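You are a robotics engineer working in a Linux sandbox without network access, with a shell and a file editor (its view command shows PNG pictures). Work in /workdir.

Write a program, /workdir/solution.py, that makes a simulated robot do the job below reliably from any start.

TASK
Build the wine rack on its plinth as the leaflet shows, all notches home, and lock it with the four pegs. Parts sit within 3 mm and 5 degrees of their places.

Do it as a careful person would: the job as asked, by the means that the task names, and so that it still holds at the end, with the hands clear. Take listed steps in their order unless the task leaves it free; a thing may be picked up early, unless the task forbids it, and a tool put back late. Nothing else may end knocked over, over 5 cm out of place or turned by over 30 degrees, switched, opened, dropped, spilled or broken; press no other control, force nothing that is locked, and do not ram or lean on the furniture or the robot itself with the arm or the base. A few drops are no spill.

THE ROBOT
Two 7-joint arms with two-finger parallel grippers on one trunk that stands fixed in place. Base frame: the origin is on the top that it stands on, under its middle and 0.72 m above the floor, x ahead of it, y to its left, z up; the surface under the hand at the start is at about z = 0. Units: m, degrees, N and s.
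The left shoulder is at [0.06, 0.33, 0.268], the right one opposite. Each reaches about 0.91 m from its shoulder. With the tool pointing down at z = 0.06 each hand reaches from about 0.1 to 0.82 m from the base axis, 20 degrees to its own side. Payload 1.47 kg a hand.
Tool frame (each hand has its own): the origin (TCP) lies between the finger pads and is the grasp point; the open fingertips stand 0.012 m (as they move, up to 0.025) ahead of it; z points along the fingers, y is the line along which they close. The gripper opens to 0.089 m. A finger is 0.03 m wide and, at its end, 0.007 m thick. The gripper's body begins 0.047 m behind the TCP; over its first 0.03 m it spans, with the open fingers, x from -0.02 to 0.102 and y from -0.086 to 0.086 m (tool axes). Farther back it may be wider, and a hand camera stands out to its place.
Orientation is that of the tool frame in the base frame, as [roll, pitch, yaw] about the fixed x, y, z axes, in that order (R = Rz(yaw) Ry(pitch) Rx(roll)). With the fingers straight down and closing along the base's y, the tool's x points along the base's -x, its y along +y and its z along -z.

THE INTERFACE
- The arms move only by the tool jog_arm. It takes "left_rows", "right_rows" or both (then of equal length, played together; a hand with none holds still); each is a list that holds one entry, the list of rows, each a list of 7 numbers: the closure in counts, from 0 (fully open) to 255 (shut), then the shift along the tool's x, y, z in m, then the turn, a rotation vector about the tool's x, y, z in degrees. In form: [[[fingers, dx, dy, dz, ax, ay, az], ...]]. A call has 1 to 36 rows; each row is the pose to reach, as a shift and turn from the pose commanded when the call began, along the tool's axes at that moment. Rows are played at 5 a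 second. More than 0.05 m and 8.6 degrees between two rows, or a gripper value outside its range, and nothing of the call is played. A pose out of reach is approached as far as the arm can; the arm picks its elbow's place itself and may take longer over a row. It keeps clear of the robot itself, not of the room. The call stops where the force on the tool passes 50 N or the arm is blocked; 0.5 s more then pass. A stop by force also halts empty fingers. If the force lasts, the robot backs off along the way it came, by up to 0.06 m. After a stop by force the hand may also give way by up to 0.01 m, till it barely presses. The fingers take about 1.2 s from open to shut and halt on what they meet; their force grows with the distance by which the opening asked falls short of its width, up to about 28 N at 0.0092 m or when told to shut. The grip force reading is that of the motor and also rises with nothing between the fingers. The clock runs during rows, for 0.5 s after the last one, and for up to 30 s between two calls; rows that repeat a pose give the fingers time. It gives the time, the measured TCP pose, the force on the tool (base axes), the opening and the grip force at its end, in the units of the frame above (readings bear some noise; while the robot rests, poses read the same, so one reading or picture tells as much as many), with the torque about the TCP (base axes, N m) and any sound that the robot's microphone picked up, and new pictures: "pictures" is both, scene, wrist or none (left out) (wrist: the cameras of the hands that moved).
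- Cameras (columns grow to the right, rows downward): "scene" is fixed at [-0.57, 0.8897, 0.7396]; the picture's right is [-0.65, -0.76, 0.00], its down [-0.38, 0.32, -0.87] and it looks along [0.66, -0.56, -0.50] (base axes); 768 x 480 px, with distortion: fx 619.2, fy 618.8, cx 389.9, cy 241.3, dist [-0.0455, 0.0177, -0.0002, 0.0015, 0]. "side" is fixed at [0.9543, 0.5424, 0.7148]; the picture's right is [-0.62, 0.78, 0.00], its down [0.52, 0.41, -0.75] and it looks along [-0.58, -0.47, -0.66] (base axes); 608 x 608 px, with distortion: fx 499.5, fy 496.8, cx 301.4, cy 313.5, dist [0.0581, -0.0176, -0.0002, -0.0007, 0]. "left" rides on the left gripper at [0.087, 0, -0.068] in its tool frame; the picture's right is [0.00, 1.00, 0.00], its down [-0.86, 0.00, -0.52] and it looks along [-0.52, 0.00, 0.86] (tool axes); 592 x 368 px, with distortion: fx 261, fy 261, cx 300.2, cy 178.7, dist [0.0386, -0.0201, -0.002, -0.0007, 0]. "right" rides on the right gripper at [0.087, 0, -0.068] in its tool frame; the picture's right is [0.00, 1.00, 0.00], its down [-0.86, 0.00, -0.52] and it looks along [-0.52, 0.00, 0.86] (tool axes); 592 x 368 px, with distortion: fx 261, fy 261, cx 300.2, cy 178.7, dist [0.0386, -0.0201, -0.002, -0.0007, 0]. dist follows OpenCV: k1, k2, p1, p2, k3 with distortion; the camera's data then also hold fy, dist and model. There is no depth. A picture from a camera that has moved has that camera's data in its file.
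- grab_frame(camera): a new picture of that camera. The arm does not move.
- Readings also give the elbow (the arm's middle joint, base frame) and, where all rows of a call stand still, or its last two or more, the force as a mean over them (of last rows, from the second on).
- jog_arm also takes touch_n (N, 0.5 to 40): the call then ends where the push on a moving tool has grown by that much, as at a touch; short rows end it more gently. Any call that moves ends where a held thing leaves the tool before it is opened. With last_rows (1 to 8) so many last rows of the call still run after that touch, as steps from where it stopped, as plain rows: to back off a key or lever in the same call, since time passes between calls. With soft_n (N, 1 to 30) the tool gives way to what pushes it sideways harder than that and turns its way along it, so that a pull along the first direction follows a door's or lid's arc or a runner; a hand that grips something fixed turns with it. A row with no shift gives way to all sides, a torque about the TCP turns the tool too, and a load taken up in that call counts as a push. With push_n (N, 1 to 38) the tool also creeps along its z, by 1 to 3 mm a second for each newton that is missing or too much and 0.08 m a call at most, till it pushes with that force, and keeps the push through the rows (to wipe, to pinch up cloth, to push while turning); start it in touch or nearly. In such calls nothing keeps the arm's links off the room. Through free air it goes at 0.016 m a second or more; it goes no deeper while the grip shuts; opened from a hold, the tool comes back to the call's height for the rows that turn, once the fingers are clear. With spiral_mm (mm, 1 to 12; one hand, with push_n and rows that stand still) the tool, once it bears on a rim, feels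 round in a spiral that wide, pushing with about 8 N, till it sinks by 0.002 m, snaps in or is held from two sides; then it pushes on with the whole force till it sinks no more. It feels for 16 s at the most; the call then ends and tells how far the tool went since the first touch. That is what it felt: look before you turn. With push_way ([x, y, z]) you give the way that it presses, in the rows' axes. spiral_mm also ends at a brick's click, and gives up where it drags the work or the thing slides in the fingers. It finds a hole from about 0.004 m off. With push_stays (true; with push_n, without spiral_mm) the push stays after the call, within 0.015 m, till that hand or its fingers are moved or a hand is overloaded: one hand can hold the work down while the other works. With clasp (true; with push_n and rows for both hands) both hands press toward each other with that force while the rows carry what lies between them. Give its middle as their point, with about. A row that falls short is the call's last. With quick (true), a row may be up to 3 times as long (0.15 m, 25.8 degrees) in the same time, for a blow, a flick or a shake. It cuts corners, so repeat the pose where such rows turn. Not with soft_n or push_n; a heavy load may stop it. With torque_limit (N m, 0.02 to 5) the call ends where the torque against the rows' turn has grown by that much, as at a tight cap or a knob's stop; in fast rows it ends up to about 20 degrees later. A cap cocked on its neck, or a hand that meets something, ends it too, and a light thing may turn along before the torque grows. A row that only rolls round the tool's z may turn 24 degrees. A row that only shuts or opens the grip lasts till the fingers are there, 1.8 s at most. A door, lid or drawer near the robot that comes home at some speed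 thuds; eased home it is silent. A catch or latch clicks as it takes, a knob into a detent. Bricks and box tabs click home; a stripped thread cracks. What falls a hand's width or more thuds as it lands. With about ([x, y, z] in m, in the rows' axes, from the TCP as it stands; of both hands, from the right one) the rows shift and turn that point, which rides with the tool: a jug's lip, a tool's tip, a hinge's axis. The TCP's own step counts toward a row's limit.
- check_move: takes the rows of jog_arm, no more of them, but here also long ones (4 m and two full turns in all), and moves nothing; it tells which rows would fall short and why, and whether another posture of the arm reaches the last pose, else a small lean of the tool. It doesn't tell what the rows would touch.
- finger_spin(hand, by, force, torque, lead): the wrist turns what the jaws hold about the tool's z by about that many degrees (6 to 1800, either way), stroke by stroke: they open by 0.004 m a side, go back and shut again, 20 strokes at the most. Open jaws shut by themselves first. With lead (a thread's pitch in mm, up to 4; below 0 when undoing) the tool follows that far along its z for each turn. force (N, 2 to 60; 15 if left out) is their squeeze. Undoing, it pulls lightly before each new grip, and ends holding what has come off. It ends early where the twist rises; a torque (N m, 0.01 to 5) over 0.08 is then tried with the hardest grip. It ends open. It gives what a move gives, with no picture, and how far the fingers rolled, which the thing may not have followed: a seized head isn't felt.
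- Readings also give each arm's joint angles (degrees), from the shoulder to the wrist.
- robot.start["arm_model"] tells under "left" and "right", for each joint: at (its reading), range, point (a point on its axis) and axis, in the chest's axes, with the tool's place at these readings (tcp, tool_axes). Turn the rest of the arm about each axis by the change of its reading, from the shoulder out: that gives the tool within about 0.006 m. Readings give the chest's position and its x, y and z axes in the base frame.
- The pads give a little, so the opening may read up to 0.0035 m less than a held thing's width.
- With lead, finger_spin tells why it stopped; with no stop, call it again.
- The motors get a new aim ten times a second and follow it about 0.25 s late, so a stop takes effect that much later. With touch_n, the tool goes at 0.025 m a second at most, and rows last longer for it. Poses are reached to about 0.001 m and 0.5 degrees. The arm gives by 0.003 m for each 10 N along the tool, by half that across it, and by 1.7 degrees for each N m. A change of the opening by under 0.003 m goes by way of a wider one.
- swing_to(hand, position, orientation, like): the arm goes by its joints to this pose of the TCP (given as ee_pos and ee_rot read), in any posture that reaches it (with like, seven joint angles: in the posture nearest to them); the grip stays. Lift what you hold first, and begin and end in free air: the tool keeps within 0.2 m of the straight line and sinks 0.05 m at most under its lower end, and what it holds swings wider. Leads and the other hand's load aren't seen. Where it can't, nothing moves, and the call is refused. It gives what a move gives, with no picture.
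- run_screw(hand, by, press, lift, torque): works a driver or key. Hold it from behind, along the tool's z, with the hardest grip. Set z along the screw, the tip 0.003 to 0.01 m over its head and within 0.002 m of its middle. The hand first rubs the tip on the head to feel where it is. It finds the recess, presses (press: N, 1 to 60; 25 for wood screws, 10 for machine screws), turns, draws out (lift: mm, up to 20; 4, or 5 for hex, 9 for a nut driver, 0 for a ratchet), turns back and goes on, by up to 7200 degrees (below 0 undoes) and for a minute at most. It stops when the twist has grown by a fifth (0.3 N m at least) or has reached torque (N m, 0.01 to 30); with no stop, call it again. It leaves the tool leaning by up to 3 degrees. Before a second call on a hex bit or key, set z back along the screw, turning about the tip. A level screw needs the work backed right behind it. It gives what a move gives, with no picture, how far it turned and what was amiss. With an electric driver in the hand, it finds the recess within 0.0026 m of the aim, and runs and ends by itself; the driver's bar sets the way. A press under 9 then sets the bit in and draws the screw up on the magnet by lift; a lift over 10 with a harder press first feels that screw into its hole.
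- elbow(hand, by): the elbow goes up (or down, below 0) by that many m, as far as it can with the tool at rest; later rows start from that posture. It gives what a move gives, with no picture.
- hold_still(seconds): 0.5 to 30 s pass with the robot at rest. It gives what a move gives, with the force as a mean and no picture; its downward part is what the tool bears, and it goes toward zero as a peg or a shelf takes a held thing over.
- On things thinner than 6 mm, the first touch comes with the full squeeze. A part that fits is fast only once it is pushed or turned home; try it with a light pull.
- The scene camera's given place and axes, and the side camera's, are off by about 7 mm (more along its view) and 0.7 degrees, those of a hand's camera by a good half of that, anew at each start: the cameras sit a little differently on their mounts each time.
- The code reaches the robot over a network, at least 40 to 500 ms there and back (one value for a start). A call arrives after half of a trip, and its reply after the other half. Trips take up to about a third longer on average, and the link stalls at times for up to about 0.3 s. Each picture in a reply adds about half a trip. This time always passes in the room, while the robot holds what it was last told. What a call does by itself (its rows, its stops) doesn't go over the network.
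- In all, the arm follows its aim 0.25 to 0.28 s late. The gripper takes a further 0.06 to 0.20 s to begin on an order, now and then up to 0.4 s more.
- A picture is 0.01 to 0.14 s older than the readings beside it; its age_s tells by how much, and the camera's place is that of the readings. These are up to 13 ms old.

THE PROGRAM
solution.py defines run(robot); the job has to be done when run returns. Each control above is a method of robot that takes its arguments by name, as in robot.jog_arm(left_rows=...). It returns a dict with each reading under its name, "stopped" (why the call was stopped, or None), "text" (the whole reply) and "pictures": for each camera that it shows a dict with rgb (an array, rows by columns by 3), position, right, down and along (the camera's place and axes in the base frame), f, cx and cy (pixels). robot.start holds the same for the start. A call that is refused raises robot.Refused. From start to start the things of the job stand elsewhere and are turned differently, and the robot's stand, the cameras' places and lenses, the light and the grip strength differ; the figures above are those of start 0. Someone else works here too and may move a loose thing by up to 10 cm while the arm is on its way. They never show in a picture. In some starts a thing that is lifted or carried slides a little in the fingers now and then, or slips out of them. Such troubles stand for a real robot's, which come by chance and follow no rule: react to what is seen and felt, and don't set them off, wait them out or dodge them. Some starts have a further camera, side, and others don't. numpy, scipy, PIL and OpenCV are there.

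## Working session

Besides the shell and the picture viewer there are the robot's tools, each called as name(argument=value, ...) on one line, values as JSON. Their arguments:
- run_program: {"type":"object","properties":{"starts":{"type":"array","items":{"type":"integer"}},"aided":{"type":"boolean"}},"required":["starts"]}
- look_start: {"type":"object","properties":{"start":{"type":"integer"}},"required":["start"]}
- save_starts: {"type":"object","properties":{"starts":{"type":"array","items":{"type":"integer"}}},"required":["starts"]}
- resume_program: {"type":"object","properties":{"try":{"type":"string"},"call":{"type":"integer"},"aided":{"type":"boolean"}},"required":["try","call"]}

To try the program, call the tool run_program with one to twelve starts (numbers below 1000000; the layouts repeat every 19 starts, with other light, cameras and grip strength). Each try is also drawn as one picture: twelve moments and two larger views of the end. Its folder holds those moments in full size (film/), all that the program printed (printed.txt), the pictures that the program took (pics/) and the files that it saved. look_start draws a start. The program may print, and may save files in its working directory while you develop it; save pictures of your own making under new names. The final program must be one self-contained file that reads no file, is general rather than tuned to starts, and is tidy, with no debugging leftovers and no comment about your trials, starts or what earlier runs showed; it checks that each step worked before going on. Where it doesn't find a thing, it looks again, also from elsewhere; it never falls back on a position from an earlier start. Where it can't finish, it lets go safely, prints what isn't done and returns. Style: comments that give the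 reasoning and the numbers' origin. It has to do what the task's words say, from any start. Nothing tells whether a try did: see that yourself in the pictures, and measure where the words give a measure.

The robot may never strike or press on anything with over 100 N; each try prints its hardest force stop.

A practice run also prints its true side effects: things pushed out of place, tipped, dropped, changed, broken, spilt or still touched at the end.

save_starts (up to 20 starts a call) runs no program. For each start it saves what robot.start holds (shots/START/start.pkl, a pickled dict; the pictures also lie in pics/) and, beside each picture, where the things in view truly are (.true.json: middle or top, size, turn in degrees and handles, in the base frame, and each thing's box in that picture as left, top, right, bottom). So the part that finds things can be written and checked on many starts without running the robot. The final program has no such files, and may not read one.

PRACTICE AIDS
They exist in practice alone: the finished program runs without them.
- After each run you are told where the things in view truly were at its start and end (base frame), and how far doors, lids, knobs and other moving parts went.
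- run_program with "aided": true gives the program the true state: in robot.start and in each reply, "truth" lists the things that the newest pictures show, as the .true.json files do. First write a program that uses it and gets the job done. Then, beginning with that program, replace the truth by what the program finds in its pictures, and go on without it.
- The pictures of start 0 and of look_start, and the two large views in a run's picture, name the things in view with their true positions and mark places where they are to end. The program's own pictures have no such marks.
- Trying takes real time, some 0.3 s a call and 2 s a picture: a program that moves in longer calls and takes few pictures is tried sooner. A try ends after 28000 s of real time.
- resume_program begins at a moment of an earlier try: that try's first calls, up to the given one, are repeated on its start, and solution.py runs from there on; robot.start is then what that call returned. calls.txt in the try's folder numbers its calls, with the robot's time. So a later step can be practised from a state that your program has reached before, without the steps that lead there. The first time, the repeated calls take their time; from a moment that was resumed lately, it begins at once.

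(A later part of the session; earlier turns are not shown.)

```bash
cd /workdir && cat src/0*.py src/10_math.py src/20_kin.py src/30_shapes.py
```

```text
import collections
import contextlib
import functools
import itertools
import math

import cv2
import numpy as np
from scipy.linalg import block_diag
from scipy.spatial.transform import Rotation

X, Y, Z = np.eye(3)
HANDS = ("left", "right")


# ---------------------------------------------------------------- poses
# A pose is a 4 x 4 matrix; lengths are in metres, angles in degrees unless a name says otherwise.

def pose(position=(0, 0, 0), rotation=np.eye(3)):
    t = np.eye(4)
    t[:3, :3], t[:3, 3] = rotation, position
    return t


def shift(x=0.0, y=0.0, z=0.0):
    return pose((x, y, z))


def turn(axis, degrees):
    return pose(rotation=cv2.Rodrigues(np.asarray(axis, float) * math.radians(degrees))[0])


def twist(v):
    """The pose for a small motion: v holds a shift and a rotation vector in radians."""
    return pose(v[:3], cv2.Rodrigues(np.array(v[3:], float))[0])


def untwist(t):
    return np.r_[t[:3, 3], Rotation.from_matrix(t[:3, :3]).as_rotvec()]


def inverse(t):
    return pose(-t[:3, :3].T @ t[:3, 3], t[:3, :3].T)


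def apply(t, points):
    return np.asarray(points, float) @ t[:3, :3].T + t[:3, 3]


def apply_all(poses, points):
    poses = np.asarray(poses)
    return points @ poses[:, :3, :3].transpose(0, 2, 1) + poses[:, None, :3, 3]


def unit(v):
    return v / np.maximum(np.linalg.norm(v, axis=-1, keepdims=True), 1e-12)


def sind(degrees):
    return math.sin(math.radians(degrees))


def cosd(degrees):
    return math.cos(math.radians(degrees))


def flat(x, y, z, yaw):
    return shift(x, y, z) @ turn(Z, yaw)


def yaw_of(t):
    return math.degrees(math.atan2(t[1, 0], t[0, 0]))


def wrap(degrees, period=360.0):
    return (degrees + period / 2) % period - period / 2


def apart(a, b):
    """Distance and angle between two poses."""
    v = untwist(inverse(a) @ b)
    return np.linalg.norm(v[:3]), math.degrees(np.linalg.norm(v[3:]))


def blend(a, b, share):
    return a @ twist(untwist(inverse(a) @ b) * share)


def other(hand):
    return HANDS[1 - HANDS.index(hand)]


DOWN = pose(rotation=np.diag([1.0, -1.0, -1.0]))  # fingers straight down, hand camera toward +x


# ---------------------------------------------------------------- kinematics

def spin(axis, radians):
    """Rotation matrices about one axis for an array of angles."""
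    k = np.cross(np.eye(3), axis)
    a = np.asarray(radians)[..., None, None]
    return np.eye(3) + np.sin(a) * k + (1 - np.cos(a)) * (k @ k)


class Arm:
    """One arm's geometry, taken from arm_model and turned back to all joints at zero (stretched upward).

    The robot's own solver lets the elbow drift on long turns, so postures are chosen here, always with
    the elbow in the upright plane through the shoulder (third joint at zero)."""

    def __init__(self, model, chest):
        self.limits = np.array(model["range"], float)
        t, axes, points = chest, [], []
        for at, point, axis in zip(model["at"], model["point"], model["axis"]):
            axes.append(np.round(t[:3, :3] @ axis))  # at zero each axis lies along one of the base's
            points.append(apply(t, point))
            t = t @ shift(*point) @ turn(unit(np.array(axis)), -at) @ inverse(shift(*point))
        self.axes, self.points = np.array(axes), np.array(points)
        self.tool = pose(apply(t, model["tcp"]), np.round(t[:3, :3] @ np.array(model["tool_axes"]).T))
        self.shoulder = self.points[1]
        self.upper, self.fore = self.points[3] - self.points[1], self.points[5] - self.points[3]
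        self.offset, _, self.length = self.tool[:3, 3] - self.points[5]

    def links(self, q):
        """For postures (n, 7): how each link has moved from its place at zero, (n, 7, 4, 4)."""
        q = np.radians(np.atleast_2d(q))
        out, t = np.zeros((len(q), 7, 4, 4)), np.eye(4)
        for j in range(7):
            step = np.tile(np.eye(4), (len(q), 1, 1))
            step[:, :3, :3] = spin(self.axes[j], q[:, j])
            step[:, :3, 3] = self.points[j] - step[:, :3, :3] @ self.points[j]
            out[:, j] = t = t @ step
        return out

    def forward(self, q):
        return self.links(q)[:, 6] @ self.tool

    def _reach(self, wrist):
        """First, second and fourth joint (radians) for wrist centres, and the cosine of the elbow's bend."""
        d = wrist - self.shoulder
        a, b = np.linalg.norm(self.upper), np.linalg.norm(self.fore)
        lean_a, lean_b = math.atan2(self.upper[0], self.upper[2]), math.atan2(self.fore[0], self.fore[2])
        cosine = ((d ** 2).sum(-1) - a * a - b * b) / (2 * a * b)
        bend = np.arccos(np.clip(cosine, -1, 1))
        lift = np.arctan2(np.hypot(d[..., 0], d[..., 1]), d[..., 2])
        lift = lift - np.arctan2(b * np.sin(bend), a + b * np.cos(bend))
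        return np.arctan2(d[..., 1], d[..., 0]), lift - lean_a, bend + lean_a - lean_b, cosine

    def postures(self, tool):
        """All postures for a tool pose that keep clear of joint ends and singular places.

        The wrist centre lies on a circle round the tool's axis; it is right where the forearm lies in
        the plane of that axis and the centre, which a scan round the circle finds."""
        r, z = tool[:3, :3], tool[:3, 2]

        def trial(angle):
            out = np.cos(angle)[:, None] * r[:, 0] + np.sin(angle)[:, None] * r[:, 1]
            q1, q2, q4, cosine = self._reach(tool[:3, 3] - self.length * z - self.offset * out)
            forearm = np.c_[np.sin(q2 + q4) * np.cos(q1), np.sin(q2 + q4) * np.sin(q1), np.cos(q2 + q4)]
            across = np.cos(angle)[:, None] * r[:, 1] - np.sin(angle)[:, None] * r[:, 0]
            return (forearm * across).sum(1), q1, q2, q4, cosine, forearm, out, across

        angle = np.linspace(-np.pi, np.pi, 121) + 1e-4
        miss = trial(angle)[0]
        i = np.flatnonzero(miss[:-1] * miss[1:] < 0)
        angle = angle[i] + (angle[1] - angle[0]) * miss[i] / (miss[i] - miss[i + 1])
        miss, q1, q2, q4, cosine, forearm, out, across = trial(angle)
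        level = np.c_[-np.sin(q1), np.cos(q1), 0 * q1]
        q5 = np.arctan2((np.cross(level, across) * forearm).sum(1), (level * across).sum(1))
        q6 = np.arctan2(-(forearm * out).sum(1), forearm @ z)
        q7 = math.atan2(self.tool[1, 0], self.tool[0, 0]) + angle
        q = np.degrees(np.c_[q1, q2, 0 * q1, q4, q5, q6, -q7]) * self.axes.sum(1)
        q[:, 6] = wrap(q[:, 6])
        good = (cosine < 0.965) & (cosine > -1) & (abs(miss) < 0.01)  # the elbow is bent by 15 degrees or more
        # Where the wrist passes through straight, swing_to may end with the elbow anywhere; so it bends one way only.
        good &= (q[:, 5] > 15) & (q[:, 5] < 150) & (abs(q[:, 4]) < 130)
        good &= ((q > self.limits[:, 0] + 6) & (q < self.limits[:, 1] - 6)).all(1)
        return q[good]

    def posture(self, tool, near=None):
        """The posture nearest to another, else the one with the least rolled forearm; None out of reach."""
        found = self.postures(tool)
        if not len(found):
            return None
        return found[np.argmin(abs(found[:, 4]) if near is None else abs(found - near).sum(1))]


# ---------------------------------------------------------------- the things
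# All sizes were measured in rectified close-ups from the hand cameras. A wooden part has x along it, y across
# its thickness and z up, with the origin in the middle of its lower side.

THICK = 0.014
NOTCH_WIDTH, NOTCH_DEPTH = 0.0146, 0.0105
RAIL_SPAN, SIDE_SPAN = 0.148, 0.065  # from the middle to the notches, on a rail and on the short parts
PLINTH_TOP, GROOVE_FLOOR = 0.021, 0.013
HOLDER_FLOOR = 0.006
PEG_SHAFT, PEG_HEAD, PEG_RADIUS = 0.040, 0.014, 0.009
LEAFLET_UP = np.array([0, 0.5, 0.866])


def line_marks(a, b, face, other_face, step):
    """Marks along a straight edge: rows of point, direction and the normals of the two faces that meet there."""
    a, b = np.array(a, float), np.array(b, float)
    count = max(2, round(np.linalg.norm(b - a) / step))
    return [np.r_[a + (b - a) * (i + 0.7) / (count + 0.4), unit(b - a), face, other_face] for i in range(count)]


def prism_marks(outline, y0, y1, step):
    """Marks on the edges of an outline in x and z (counter-clockwise) that is drawn out from y0 to y1."""
    corners = np.array([(x, 0.0, z) for x, z in outline])
    normals = np.cross(Y, unit(np.roll(corners, -1, 0) - corners))
    marks = []
    for a, b, normal, before in zip(corners, np.roll(corners, -1, 0), normals, np.roll(normals, 1, 0)):
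        marks += line_marks(a + y0 * Y, b + y0 * Y, normal, -Y, step)
        marks += line_marks(a + y1 * Y, b + y1 * Y, normal, Y, step)
        if normal @ before < 0.9:  # a real corner, not a facet of a curve
            marks += line_marks(a + y0 * Y, a + y1 * Y, normal, before, min(step, (y1 - y0) / 3))
    return marks


def box_marks(box, step):
    x0, x1, y0, y1, z0, z1 = box
    return prism_marks([(x0, z0), (x1, z0), (x1, z1), (x0, z1)], y0, y1, step)


def hole_marks(x, y, z, radius=0.004):
    outward = [np.array([math.cos(a), math.sin(a), 0]) for a in np.arange(8) * np.pi / 4]
    return [np.r_[np.array([x, y, z]) + radius * d, np.cross(Z, d), Z, -d] for d in outward]


class Shape:
    """A kind of thing: its colour, marks on its edges for the cameras, and boxes that fill it."""

    def __init__(self, name, colour, marks, boxes):
        self.name, self.colour, self.marks = name, colour, np.array(marks)
        self.boxes = np.array(boxes, float).reshape(-1, 3, 2)
        self.low, self.high = self.boxes[..., 0].min(0), self.boxes[..., 1].max(0)
        self.middle, self.bounds = (self.low + self.high) / 2, np.c_[self.low, self.high]

    def marks_from(self, eye):
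        return self.marks[(((eye - self.marks[:, :3])[:, None] * self.marks[:, 6:].reshape(-1, 2, 3)).sum(2) > 0).any(1)]

    def distance(self, points):
        """Distance of points in the shape's own frame from it, below zero inside."""
        over = np.maximum(self.boxes[..., 0] - points[..., None, :], points[..., None, :] - self.boxes[..., 1])
        return (np.linalg.norm(np.maximum(over, 0), axis=-1) + np.minimum(over.max(-1), 0)).min(-1)

    def balls(self):
        """Balls (x, y, z, radius) that stand for the part while it is carried."""
        xs = np.linspace(self.low[0] + 0.006, self.high[0] - 0.006, round(self.high[0] / 0.009))
        zs = np.linspace(0.006, self.high[2] - 0.006, round(self.high[2] / 0.02) + 1)
        points = np.array([(x, 0, z) for x in xs for z in zs])
        points = points[self.distance(points) < 0]
        return np.c_[points, np.full(len(points), THICK / 2)]


class Peg(Shape):
    """Round about z, with the origin under the head and the tip toward -z."""

    OUTLINE = np.array([(0, -0.0395), (0.0024, -0.0395), (0.0036, -0.030), (0.0036, 0), (PEG_RADIUS, 0),
                        (PEG_RADIUS, 0.0115), (0.0065, PEG_HEAD), (0, PEG_HEAD)])  # radius and height

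    def __init__(self):
        head = [(-x, x, -y, y, 0, z) for x, y, z in ((0.0084, 0.0032, 0.0115), (0.0032, 0.0084, 0.0115),
                                                     (0.0063, 0.0063, 0.0115), (0.0046, 0.0046, PEG_HEAD))]
        super().__init__("peg", "yellow", [], [(-0.0025, 0.0025, -0.0025, 0.0025, -PEG_SHAFT, 0)] + head)

    def marks_from(self, eye):
        """A round thing's outline moves with the eye: two lines along shaft and head, and stretches of the rims."""
        toward = unit(eye * (1, 1, 0))
        side, marks = np.cross(Z, toward), []
        if np.linalg.norm(eye[:2]) > 0.3 * abs(eye[2]):  # seen end on, the lines shrink to nothing
            for ((r0, z0), (r1, z1)), s in itertools.product(self.OUTLINE[[[1, 2], [2, 3], [4, 5]]], (side, -side)):
                marks += line_marks(r0 * s + z0 * Z, r1 * s + z1 * Z, toward, unit(s - 0.5 * toward), 0.003)
        normals = unit(np.diff(self.OUTLINE, axis=0)[:, ::-1] * (1, -1))
        for i in (1, 4, 5, 6):
            for angle in np.linspace(0, 2 * np.pi, 8 if i == 1 else 18, endpoint=False):
                section = np.array([toward * math.cos(angle) + side * math.sin(angle), Z])
                point, faces = self.OUTLINE[i] @ section, normals[i - 1:i + 1] @ section
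                if np.prod(faces @ (eye - point)) < 0:  # one face shows and the other does not
                    marks.append(np.r_[point, np.cross(Z, section[0]), faces.ravel()])
        return np.reshape(marks, (-1, 12))

    def balls(self):
        return np.array([(0, 0, 0.007, 0.009)] + [(0, 0, z, 0.0037) for z in np.linspace(-0.036, -0.004, 6)])


def wooden_part(name, colour, half, height, span, below, above, bevel=False, scallops=(), holes=False):
    """A board of the kit, from its half length and height and what is cut into it."""
    a, b = span - NOTCH_WIDTH / 2, span + NOTCH_WIDTH / 2
    lower = [(a, 0), (a, NOTCH_DEPTH), (b, NOTCH_DEPTH), (b, 0)] if below else []
    upper = [(b, height), (b, height - NOTCH_DEPTH), (a, height - NOTCH_DEPTH), (a, height)] if above else []
    end = [(half, 0), (half, height - 0.010), (half - 0.0118, height)] if bevel else [(half, 0), (half, height)]
    right = lower + end + upper
    radius, rim = 0.0408, 0.0353  # a scallop is 70.6 mm wide and 20.3 mm deep
    arcs = [(c + x, height - 0.0203 + radius - math.sqrt(radius ** 2 - x * x))
            for c in scallops for x in np.linspace(rim, -rim, 7)]
    marks = prism_marks(right + arcs + [(-x, z) for x, z in right[::-1]], -THICK / 2, THICK / 2, 0.008)
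    web = (NOTCH_DEPTH * below, height - NOTCH_DEPTH * above)
    pieces = [(-a, a, 0, height - 0.020 * bool(scallops))]
    for s in (-1, 1):
        pieces += [(*sorted((s * a, s * b)), *web), (*sorted((s * b, s * half)), 0, height - 0.005 * bevel)]
        if scallops:
            pieces += [(*sorted((s * x0, s * x1)), 0, z) for x0, x1, z in
                       ((0.0353, 0.0538, height), (0.025, 0.064, 0.032), (0.1244, a, height), (0.114, a, 0.032))]
        if holes:
            marks += hole_marks(s * span, 0, web[1])
    return Shape(name, colour, marks, [(x0, x1, -THICK / 2, THICK / 2, z0, z1) for x0, x1, z0, z1 in pieces])


def plinth_shape():
    """x runs along the rails. The grooves are 15 x 181 mm."""
    marks = box_marks((-0.178, 0.178, -0.104, 0.104, 0, PLINTH_TOP), 0.012)
    boxes = [(-0.178, 0.178, -0.104, 0.104, 0, GROOVE_FLOOR), (-0.1404, 0.1404, -0.104, 0.104, 0, PLINTH_TOP)]
    for s in (-1, 1):
        boxes += [(*sorted((s * 0.1556, s * 0.178)), -0.104, 0.104, 0, PLINTH_TOP),
                  (-0.178, 0.178, *sorted((s * 0.0906, s * 0.104)), 0, PLINTH_TOP)]
        for t in (-1, 1):
            x, y = s * RAIL_SPAN, t * 0.0906
            marks += line_marks((x - 0.0076, y, PLINTH_TOP), (x + 0.0076, y, PLINTH_TOP), Z, -t * Y, 0.005)
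    return Shape("plinth", "yellow", marks, boxes)


def leaflet_shape():
    """A 423 x 305 mm board that leans back (toward +y) at 60 degrees from its lower edge, on a foot."""
    up = LEAFLET_UP
    face, half, top = np.cross(X, up), 0.2115 * X, 0.305 * up
    marks = line_marks(-half, half, face, -up, 0.02) + line_marks(top - half, top + half, face, up, 0.02)
    marks += line_marks(half, top + half, face, X, 0.02) + line_marks(-half, top - half, face, -X, 0.02)
    boxes = [(-0.212, 0.212, z * 0.577, 0.192 - 0.13 * z, z, z + 0.0102) for z in np.arange(26) * 0.0102]
    return Shape("leaflet", "white", marks, boxes)


def bench_shape():
    """The table (1.30 x 0.78 m) with the wall and its moulding at its +x end and the 0.15 m partition on its +y side.

    Behind the partition there is another table, whose things are lower than it."""
    marks = line_marks((-0.65, -0.391, 0), (0.65, -0.391, 0), Z, -Y, 0.04)
    marks += line_marks((-0.65, 0.391, 0), (0.65, 0.391, 0), Z, Y, 0.04)
    marks += line_marks((-0.65, -0.391, 0), (-0.65, 0.391, 0), Z, -X, 0.04)
    marks += line_marks((0.65, -0.391, 0), (0.65, 0.391, 0), Z, X, 0.04)
    return Shape("bench", "table", marks, [(-0.65, 0.65, -0.391, 0.391, -0.2, 0), (-0.65, 0.66, 0.391, 0.41, 0, 0.15),
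                                           (0.68, 1.0, -2, 2, -0.2, 2), (0.655, 1.0, -2, 2, 0.2, 0.5),
                                           (-0.65, 0.66, 0.41, 1.0, -0.2, 0.0)])


def holder_shape(name, slots, pitch, lug_at, lug_top):
    """A plate with two rows of lugs (16 mm wide, at y = +-lug_at) between which parts stand."""
    half, side = (slots - 1) * pitch / 2 + 0.016, lug_at + 0.008
    boxes = [(-half, half, -side, side, 0, HOLDER_FLOOR)]
    walls = [-half] + [(i - (slots - 1) / 2) * pitch + s * 0.0082 for i in range(slots) for s in (-1, 1)] + [half]
    boxes += [(x0, x1, y - 0.008, y + 0.008, HOLDER_FLOOR, lug_top)
              for x0, x1 in zip(walls[::2], walls[1::2]) for y in (-lug_at, lug_at)]
    marks = box_marks(boxes[0], 0.015) + [m for b in boxes[1:] for m in box_marks(b, 0.02) if m[2] > lug_top - 1e-6]
    return Shape(name, "grey", marks, boxes)


RUNNER = wooden_part("runner", "red", 0.090, 0.030, SIDE_SPAN, False, True)
PANEL = wooden_part("side panel", "red", 0.090, 0.106, SIDE_SPAN, True, True)
BAR = wooden_part("top bar", "brown", 0.090, 0.034, SIDE_SPAN, True, False, bevel=True, holes=True)
RAIL = wooden_part("rail", "yellow", 0.172, 0.044, RAIL_SPAN, True, True, scallops=(0.0891, 0, -0.0891), holes=True)
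PEG, PLINTH, LEAFLET, BENCH = Peg(), plinth_shape(), leaflet_shape(), bench_shape()
BLOCK = Shape("peg block", "grey", box_marks((-0.1, 0.1, -0.014, 0.014, 0, 0.032), 0.012),
              [(-0.1, 0.1, -0.014, 0.014, 0, 0.032)])
HOLDERS = (holder_shape("rail holder", 6, 0.042, 0.092, 0.017), holder_shape("bar holder", 4, 0.042, 0.042, 0.014),
           holder_shape("panel holder", 4, 0.052, 0.042, 0.028))
LAYERS = (RUNNER, RAIL, PANEL, RAIL, PANEL, RAIL, BAR)  # steps 2 to 8 of the leaflet, two parts each


class Body:
    """One thing in the room. Once it is built in, it has the plinth as its base and moves with that."""

    def __init__(self, shape, where, base=None):
        self.shape, self.base, self.pose = shape, base, where

    @property
    def pose(self):
        return self.on_base if self.base is None else self.base.pose @ self.on_base

    @pose.setter
    def pose(self, where):
        self.on_base = where if self.base is None else inverse(self.base.pose) @ where

    @property
    def middle(self):
        return apply(self.pose, self.shape.middle)

    def distance(self, points):
        return self.shape.distance(apply(inverse(self.pose), points))

    def __str__(self):
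        return "%s at (%.3f, %.3f, %.3f)" % (self.shape.name, *self.middle)cat: 'src/0*.py': No such file or directory
```

```bash
cd /workdir && cat src/40_motion.py
```

```text
# ---------------------------------------------------------------- the robot's own shape, as balls (x, y, z, radius)

OPEN = 0.0888
# The camera mast between the arms: foot, bracket and the pole that leans backward.
MAST = np.array([(0, 0, z, r) for z, r in ((0.008, 0.052), (0.034, 0.051), (0.06, 0.04))]
                + [(x, y, 0.09, 0.016) for x in np.arange(-0.009, 0.06, 0.016) for y in (-0.017, 0, 0.017)]
                + [(x, 0, 0.095, 0.04) for x in (-0.1, -0.07, -0.04)]
                + [(-0.26 * (z - 0.12), 0, z, 0.03) for z in np.arange(0.12, 0.8, 0.035)])


def tip_ahead(gap):
    """How far the fingertips stand ahead of the TCP: each swings on a 55 mm link, upright at an 18 mm gap."""
    return math.sqrt(0.055 ** 2 - (gap / 2 - 0.009) ** 2) - 0.0299


def counts_for(gap):
    return float(np.clip(255 * (1 - gap / 0.089), 0, 255))


def finger_boxes(gap):
    """Pads (7 mm thick), their backs (13 mm) and the knuckles, in the tool's frame."""
    tip, g = tip_ahead(gap), gap / 2
    sizes = ((0.016, g, g + 0.007, tip - 0.040, tip), (0.010, g, g + 0.013, tip - 0.040, tip - 0.011),
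             (0.015, g + 0.002, g + 0.018, tip - 0.070, tip - 0.037), (0.009, g + 0.01, g + 0.036, tip - 0.07, tip - 0.046))
    return np.array([[(-x, x), sorted((s * y0, s * y1)), (z0, z1)] for x, y0, y1, z0, z1 in sizes for s in (-1, 1)])


@functools.lru_cache(64)
def hand_balls(gap):
    tip, g = tip_ahead(gap), gap / 2
    balls = [(0.092, 0, -0.083, 0.024), (0.06, 0, -0.105, 0.014), (-0.045, 0, -0.09, 0.023), (-0.045, 0, -0.11, 0.023)]
    for s in (-1, 1):
        balls += [(x, s * (g + 0.0035), tip - back, 0.0035) for x in (-0.012, -0.004, 0.004, 0.012)
                  for back in (0.0035, 0.011, 0.02, 0.03)]
        balls += [(x, s * (g + 0.007), tip - back, 0.0065) for x in (-0.004, 0.004) for back in (0.016, 0.026, 0.036)]
        balls += [(x, s * (g + 0.010), tip - back, 0.010) for x in (-0.006, 0.006) for back in (0.047, 0.06)]
        balls += [(0, s * (g + 0.026), tip - 0.058, 0.011), (0, s * (0.042 + 0.6 * g), -0.045, 0.018)]
        balls += [(x, s * y, -0.062, 0.018) for x in (-0.013, 0.013) for y in (0.013, 0.039)]
        balls += [(0, s * 0.021, z, 0.037) for z in (-0.095, -0.135)]
    return np.array(balls)


def arm_balls(arm):
    """Balls on the links at zero, and the link of each. The joint housings bulge to one side by up to 0.13 m."""
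    shoulder, elbow, wrist = arm.points[[1, 3, 5]]
    rows = [(0, shoulder, 0, (0.01, -0.07), 0, 0.058), (1, shoulder, 0, (0, -0.072), 0.065, 0.053),
            (1, shoulder, 0, (0, -0.06), 0.125, 0.053), (1, shoulder, 0, (0,), 0.185, 0.050),
            (2, shoulder, 0.015, (0,), 0.24, 0.050), (2, elbow, 0, (0.01, -0.04, -0.08), 0, 0.052),
            (3, elbow, -0.045, (0, -0.07), 0.045, 0.052), (3, elbow, -0.0775, (0, -0.04), 0.095, 0.052),
            (4, wrist, 0, (0,), -0.18, 0.046), (4, wrist, 0, (0.01,), -0.125, 0.046), (4, wrist, 0, (0.035,), -0.065, 0.047),
            (4, wrist, 0, (0, 0.05), 0, 0.047), (5, wrist, -0.04, (0,), 0, 0.046), (5, wrist, -0.076, (0,), -0.01, 0.05),
            (5, wrist, -0.076, (0,), 0.04, 0.045), (5, wrist, -0.076, (0,), 0.085, 0.05)]
    balls = np.array([(link, *(origin + (x, y, z)), r) for link, origin, x, ys, z, r in rows for y in ys])
    return balls[:, 1:], balls[:, 0].astype(int)


def column_balls(arm):
    """A shoulder and the column under it, with its flange and the plugs behind it."""
    x, y, _ = arm.shoulder
    return np.array([(x, y, z, 0.052) for z in np.arange(0.02, 0.24, 0.035)] + [(x - 0.07, y, 0.02, 0.03), (*arm.shoulder, 0.07)]
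                    + [(x + 0.052 * math.cos(a), y + 0.052 * math.sin(a), 0, 0.013) for a in np.arange(0, 6.2, 0.35)])


def between_balls(centres, radii, balls):
    """Least gap of each set of balls (n, m, 3) from fixed balls."""
    square = (centres ** 2).sum(-1)[..., None] + (balls[:, :3] ** 2).sum(-1) - 2 * centres @ balls[:, :3].T
    return (np.sqrt(np.maximum(square, 0)) - radii[:, None] - balls[:, 3]).min((1, 2))


class Trouble(Exception):
    """A step did not work; the text says what was seen or felt."""


class Mover:
    """Moves the arms through a room of known bodies without touching them."""

    ROOM = 0.022  # kept free on the way: the balls' fit, the bodies' places and the arm's lag are each good to 7 mm

    def __init__(self, robot):
        self.robot, self.last = robot, robot.start
        chest = pose(robot.start["chest position"], np.round(robot.start["chest axes"]).T)
        self.arms = {h: Arm(robot.start["arm_model"][h], chest) for h in HANDS}
        self.arm_balls = {h: arm_balls(self.arms[h]) for h in HANDS}
        # The robot itself stops a hand up to 27 mm short of the other arm's column, but not of its own.
        self.fixed = {h: np.vstack([MAST, column_balls(self.arms[h]), column_balls(self.arms[other(h)]) + (0, 0, 0, 0.027)])
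                      for h in HANDS}
        self.counts = {h: counts_for(self.gap(h)) for h in HANDS}
        self.held = {h: None for h in HANDS}  # (body, its pose in the tool's frame)
        self.bodies, self.lost = [], []  # a lost thing keeps the pose where it was last known
        self.shunned = []  # (hand, posture) that were planned for and did not work out
        self.random = np.random.default_rng(0)

    # ---- readings

    def tool(self, hand):
        rotation = Rotation.from_euler("xyz", self.last[hand + "_ee_rot"], degrees=True).as_matrix()
        return pose(self.last[hand + "_ee_pos"], rotation)

    def joints(self, hand):
        return np.array(self.last[hand + "_joint angles"], float)

    def gap(self, hand):
        return float(self.last[hand + "_finger_gap"])

    def force(self, hand):
        return np.array(self.last[hand + "_wrist_force"], float)

    def torque(self, hand):
        return np.array(self.last[hand + "_ft_torque"], float)

    def record(self, reply):
        """Keeps a call's readings, and breaks off the step if they show that a load is gone."""
        self.last = reply
        for hand, load in self.held.items():
            if load and (self.gap(hand) < 0.004 or "%s hand): the held thing left" % hand in (reply["stopped"] or "")):
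                load[0].pose, self.held[hand] = self.tool(hand) @ load[1], None
                self.lose(load[0])
                raise Trouble("the %s slipped out of the %s hand" % (load[0], hand))

    def lose(self, body):
        self.bodies.remove(body)
        self.lost.append(body)

    # ---- clearance

    def balls(self, hand, postures, gap=None, load=None):
        """Centres (n, m, 3) and radii of an arm's balls, with the hand and its load; and how many are the arm's."""
        links = self.arms[hand].links(postures)
        on_arm, link = self.arm_balls[hand]
        on_tool = hand_balls(self.gap(hand) if gap is None else gap)
        if load is not None:
            carried = load[0].shape.balls
            on_tool = np.vstack([on_tool, np.c_[apply(load[1], carried[:, :3]), carried[:, 3]]])
        tools = links[:, 6] @ self.arms[hand].tool
        centres = [np.einsum("nmij,mj->nmi", links[:, link, :3, :3], on_arm[:, :3]) + links[..., :3, 3][:, link],
                   apply_all(tools, on_tool[:, :3])]
        return np.concatenate(centres, 1), np.r_[on_arm[:, 3], on_tool[:, 3]], len(on_arm)

    def balls_now(self, hand):
        centres, radii, _ = self.balls(hand, self.joints(hand), load=self.held[hand])
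        return np.c_[centres[0], radii]

    def gaps(self, centres, radii, skip=()):
        """The least gap of each set of balls (n, m, 3) from the bodies that are in neither hand; 40 mm at most."""
        least = np.full(len(centres), 0.04)
        low, high = centres.min((0, 1)), centres.max((0, 1))
        middle, span = (low + high) / 2, np.linalg.norm(high - low) / 2 + radii.max() + 0.04
        for body in self.bodies:
            if body in skip or any(h and body is h[0] for h in self.held.values()):
                continue
            where, shape = body.pose, body.shape
            local = (middle - where[:3, 3]) @ where[:3, :3]
            if np.maximum(shape.low - local, local - shape.high).max() < span:
                local = (centres - where[:3, 3]) @ where[:3, :3]
                which, ball = np.nonzero(np.maximum(shape.low - local, local - shape.high).max(-1) < radii + 0.04)
                np.minimum.at(least, which, shape.distance(local[which, ball]) - radii[ball])
        return least

    def clearance(self, hand, postures, gap=None, load=None, skip=(), idle=False, grow=1.0):
        """For each posture the least gap to the bodies, the robot's fixed parts and, with `idle`, the other arm."""
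        centres, radii, on_arm = self.balls(hand, postures, gap, load)
        link = self.arm_balls[hand][1]
        least = self.gaps(centres, radii * grow, (*skip, load and load[0]))
        outer = np.r_[link >= 2, np.ones(len(radii) - on_arm, bool)]
        least = np.minimum(least, between_balls(centres[:, outer], radii[outer] * grow, self.fixed[hand]))
        for own in np.flatnonzero(link <= 1):  # the hand and its load against the arm's own shoulder and upper arm
            gaps = np.linalg.norm(centres[:, on_arm:] - centres[:, own, None], axis=-1) - radii[on_arm:] - radii[own]
            least = np.minimum(least, gaps.min(1))
        if idle:  # 8 mm more, since the robot refuses a way that its own check finds too near
            least = np.minimum(least, between_balls(centres, radii, self.balls_now(other(hand))) - 0.008)
        return least

    # ---- ways by the joints

    @staticmethod
    def steps(a, b):
        """Postures from a to b, about 20 mm apart at the hand."""
        count = int(abs(b - a) @ (0.6, 0.6, 0.5, 0.5, 0.3, 0.3, 0.2) / 1.5) + 2
        return np.linspace(a, b, count)

    def route(self, hand, start, goal, load=None, idle=False):
        """Postures by which to get from one to another with straight joint moves, or None.

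        The direct way is tried first, then ways over raised, drawn-in postures, then over random ones."""
        gaps = functools.partial(self.clearance, hand, load=load, idle=idle)
        ends = gaps(np.array([start, goal]))
        if ends[1] < 0:
            return None
        nodes = [start, goal]
        floors = [min(self.ROOM, end - 0.002) for end in ends]  # a tight end may be left, but not made tighter
        known = {}

        def free(i, j):
            if (i, j) not in known:
                way = self.steps(nodes[i], nodes[j])
                along = np.minimum(np.arange(len(way)) / 5, 1)
                need = np.minimum(floors[i] + (self.ROOM - floors[i]) * along, floors[j] + (self.ROOM - floors[j]) * along[::-1])
                known[i, j] = known[j, i] = all((gaps(way[k::4]) >= need[k::4]).all() for k in (2, 0, 1, 3) if k < len(way))
            return known[i, j]

        for attempt in range(4):
            if attempt:
                extra = []
                for share, (lean, bend) in itertools.product((0, 0.5, 1), ((-5, 85), (-25, 115), (-45, 135), (10, 60))):
                    q = start + (goal - start) * share
                    extra.append([q[0], lean, 0, bend, q[4] * (attempt == 1), 180 - lean - bend, q[6]])
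                if attempt > 1:
                    extra = np.array(extra * 2) + self.random.normal(size=(24, 7)) * (25, 12, 0, 12, 10, 20, 50)
                extra = np.clip(extra, self.arms[hand].limits[:, 0] + 8, self.arms[hand].limits[:, 1] - 8)
                extra[:, 5] = np.clip(extra[:, 5], 30, 135)
                extra = extra[gaps(extra) >= self.ROOM]
                nodes += list(extra)
                floors += [self.ROOM] * len(extra)
            for _ in range(40):
                path = self._shortest(np.array(nodes), known)
                if path is None:
                    break
                if all(free(i, j) for i, j in zip(path, path[1:])):
                    return [nodes[i] for i in path]
        return None

    @staticmethod
    def _shortest(nodes, known):
        """The shortest chain from node 0 to node 1 over links that are not known to be blocked."""
        cost = np.linalg.norm((nodes[:, None] - nodes) * (1, 1, 1, 1, 0.5, 0.5, 0.3), axis=-1) + 15
        for (i, j), free in known.items():
            if not free:
                cost[i, j] = np.inf
        total, before = np.r_[0, np.full(len(nodes) - 1, np.inf)], np.zeros(len(nodes), int)
        for _ in range(5):
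            reach = total[:, None] + cost
            better = reach.min(0) < total
            total[better], before[better] = reach.min(0)[better], reach.argmin(0)[better]
        if not np.isfinite(total[1]):
            return None
        path = [1]
        while path[-1]:
            path.append(before[path[-1]])
        return path[::-1]

    def retire(self, hand, balls):
        """Takes an arm to a drawn-in or raised posture that is well clear of some balls, on its own side if it can."""
        self.withdraw(hand)
        now, load = self.joints(hand), self.held[hand]
        bends = [(-40, 125), (-20, 110), (-55, 120), (-25, 75)] + [(-30, 45)] * (load is None)
        rests = np.array([(q1, lean, 0, bend, 0, min(180 - lean - bend, 130), np.clip(now[6], -100, 100))
                          for q1 in range(-110, 71, 20) for lean, bend in bends], float)
        rests = rests[self.clearance(hand, rests, load=load, idle=True) > 0.025]
        centres, radii, _ = self.balls(hand, rests, load=load)
        shoulder = (self.arm_balls[hand][1] < 2).sum()  # this can only turn, so it is judged apart from the rest
        room = np.minimum(between_balls(centres[:, :shoulder], radii[:shoulder], balls), 0.05)
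        room += np.minimum(between_balls(centres[:, shoulder:], radii[shoulder:], balls), 0.16)
        for rest in rests[np.argsort(abs(rests - now).sum(1) / 4000 + np.maximum(rests[:, 0], 0) / 2000 - room)][:4]:
            way = self.route(hand, now, rest, load, idle=True)
            if way is not None:
                return self.follow(hand, way)
        return None

    def clear_way(self, hand, goal, then, sight):
        """A route to a posture, with the other arm taken off it, off the postures `then` and off the balls `sight`."""
        load, idle = self.held[hand], other(hand)
        way = self.route(hand, self.joints(hand), goal, load)
        if way is None:
            return None
        postures = np.vstack([goal, *then] + [self.steps(a, b)[::2] for a, b in zip(way, way[1:])])
        centres, radii, _ = self.balls(hand, postures, load=load)
        big = radii > 0.006
        swept = np.c_[centres[:, big].reshape(-1, 3), np.tile(radii[big], len(centres))]
        swept = swept[np.unique(np.round(swept / 0.025), axis=0, return_index=True)[1]]  # one ball to a 25 mm cell
        swept = np.vstack([swept, *sight])
        if between_balls(*self.balls(idle, self.joints(idle), load=self.held[idle])[:2], swept)[0] < 0.06:
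            self.retire(idle, swept)
        room = between_balls(centres, radii, self.balls_now(idle))
        if room[:len(then) + 1].min() < 0.012:
            return None
        return way if room.min() > 0.03 else self.route(hand, self.joints(hand), goal, load, idle=True)

    def go(self, hand, goal, then=(), sight=(), yields=True):
        """Takes an arm to a posture. If the other arm `yields`, it makes way for that and the postures in `then`."""
        self.withdraw(hand)
        if yields:
            way = self.clear_way(hand, goal, then, sight)
            if way is None:  # this arm may be what hems the other in, or be in a corner itself
                self.retire(hand, self.balls_now(other(hand)))
                way = self.clear_way(hand, goal, then, sight)
        else:
            way = self.route(hand, self.joints(hand), goal, self.held[hand], idle=True)
        if way is None:
            self.shunned.append((hand, goal))
            raise Trouble("no free way for the %s arm" % hand)
        self.follow(hand, way)

    def withdraw(self, hand):
        """A hand that is close to things first leaves them in a straight line: along the fingers, or a load upward."""
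        load, tool = self.held[hand], self.tool(hand)
        best, way = self.clearance(hand, self.joints(hand), load=load)[0] + 0.002, None
        directions = [Z, unit(Z - tool[:3, 2])] if load else [-tool[:3, 2], unit(Z - tool[:3, 2]), Z]
        for distance, direction in itertools.product((0.04, 0.08), directions):
            if best > 0.014:
                break
            postures = self.line_postures(hand, [shift(*(direction * distance * s)) @ tool for s in (0.3, 0.6, 1)], self.joints(hand))
            gaps = [-1] if postures is None else self.clearance(hand, postures, load=load)
            if gaps[-1] > best and min(gaps) > min(best, 0.003) - 0.003:
                best, way = gaps[-1], direction * distance
        if way is not None:
            self.slide(hand, way, pace=0.015)

    def follow(self, hand, way):
        for a, b in zip(way, way[1:]):
            self._swing(hand, a, b)

    def _swing(self, hand, a, b):
        """One straight joint move, in hops. From afar the robot's solver may miss the posture that is asked for and
        take another, the more so the straighter the wrist is. A hop of a few degrees that it refuses is jogged."""
        if abs(a - b).max() < 0.3:
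            return
        way = np.linspace(a, b, 9)
        tools = self.arms[hand].forward(way)
        arc, turned = tools[:, :3, 3], sum(apart(s, t)[1] for s, t in zip(tools, tools[1:]))
        bulge = np.linalg.norm(arc - np.linspace(arc[0], arc[-1], 9), axis=1).max()
        short = max(turned, abs(a - b).max()) < np.clip(1.6 * min(a[5], b[5]), 30, 95)
        if short and bulge < 0.12 and arc[:, 2].min() > arc[[0, -1], 2].min() - 0.03:  # well inside swing_to's bounds
            angles = Rotation.from_matrix(tools[-1, :3, :3]).as_euler("xyz", degrees=True)
            try:
                self.record(self.robot.swing_to(hand=hand, position=arc[-1].tolist(), orientation=angles.tolist(), like=b.tolist()))
            except self.robot.Refused:
                self.note("  refused", a, b)
                short = abs(a - b).max() < 12
                if short:
                    self.line(hand, tools[-1])
            if short:
                if self.last["stopped"] or abs(self.joints(hand) - b).max() > 35:
                    self.shunned.append((hand, b))
                    raise Trouble("the %s arm did not get to its posture: %s" % (hand, self.last["stopped"]))
                return
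        self._swing(hand, a, way[4])
        self._swing(hand, way[4], b)

    # ---- straight moves of the tool

    def line_postures(self, hand, tools, near=None):
        """Postures that follow tool poses without a jump, or None."""
        out = []
        for tool in tools:
            q = self.arms[hand].posture(tool, out[-1] if out else near)
            if q is None or (out and abs(q - out[-1]).max() > 45):
                return None
            out.append(q)
        return np.array(out)

    def jog(self, hand, changes, **options):
        """Plays changes of the tool's pose (twists from where the call begins). Returns why it ended early, or None."""
        rows = [[self.counts[hand], *v[:3].tolist(), *np.degrees(v[3:]).tolist()] for v in changes]
        self.record(self.robot.jog_arm(**{hand + "_rows": [rows]}, **options))
        return self.last["stopped"] or ("out of reach" if "out of reach" in self.last["text"] else None)

    def step(self, hand, change=np.eye(4), gap=None, pace=0.03, rest=0, **options):
        """Moves the tool straight by a change of pose in its own axes, `pace` metres to a row."""
        if gap is not None:
            self.counts[hand] = counts_for(gap)
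        v = untwist(change)
        count = min(36 - rest, max(1, math.ceil(max(np.linalg.norm(v[:3]) / pace, np.linalg.norm(v[3:]) / math.radians(6)))))
        return self.jog(hand, [v * min(i, count) / count for i in range(1, count + rest + 1)], **options)

    def line(self, hand, target, **options):
        """The same, to a pose. Counting from the measured pose takes out the arm's own lasting error."""
        return self.step(hand, inverse(self.tool(hand)) @ target, **options)

    def slide(self, hand, way, **options):
        """The same, by a shift in the base's axes."""
        return self.line(hand, shift(*way) @ self.tool(hand), **options)

    def creep(self, hand, target, away, distances, **options):
        """Nears a pose in stages, from the direction `away`.

        Each move ends about 0.5 mm off at random, on top of a lasting error. So each stage corrects by ever less
        of what the one before has shown, which comes to the mean of them all."""
        planned = None
        for number, distance in enumerate(distances, 1):
            start = self.tool(hand) if planned is None else blend(planned, self.tool(hand), 1 / number)
            planned = shift(*(away * distance)) @ target
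            stopped = self.step(hand, inverse(start) @ planned, **options)
            if stopped:
                return stopped
        return None
```

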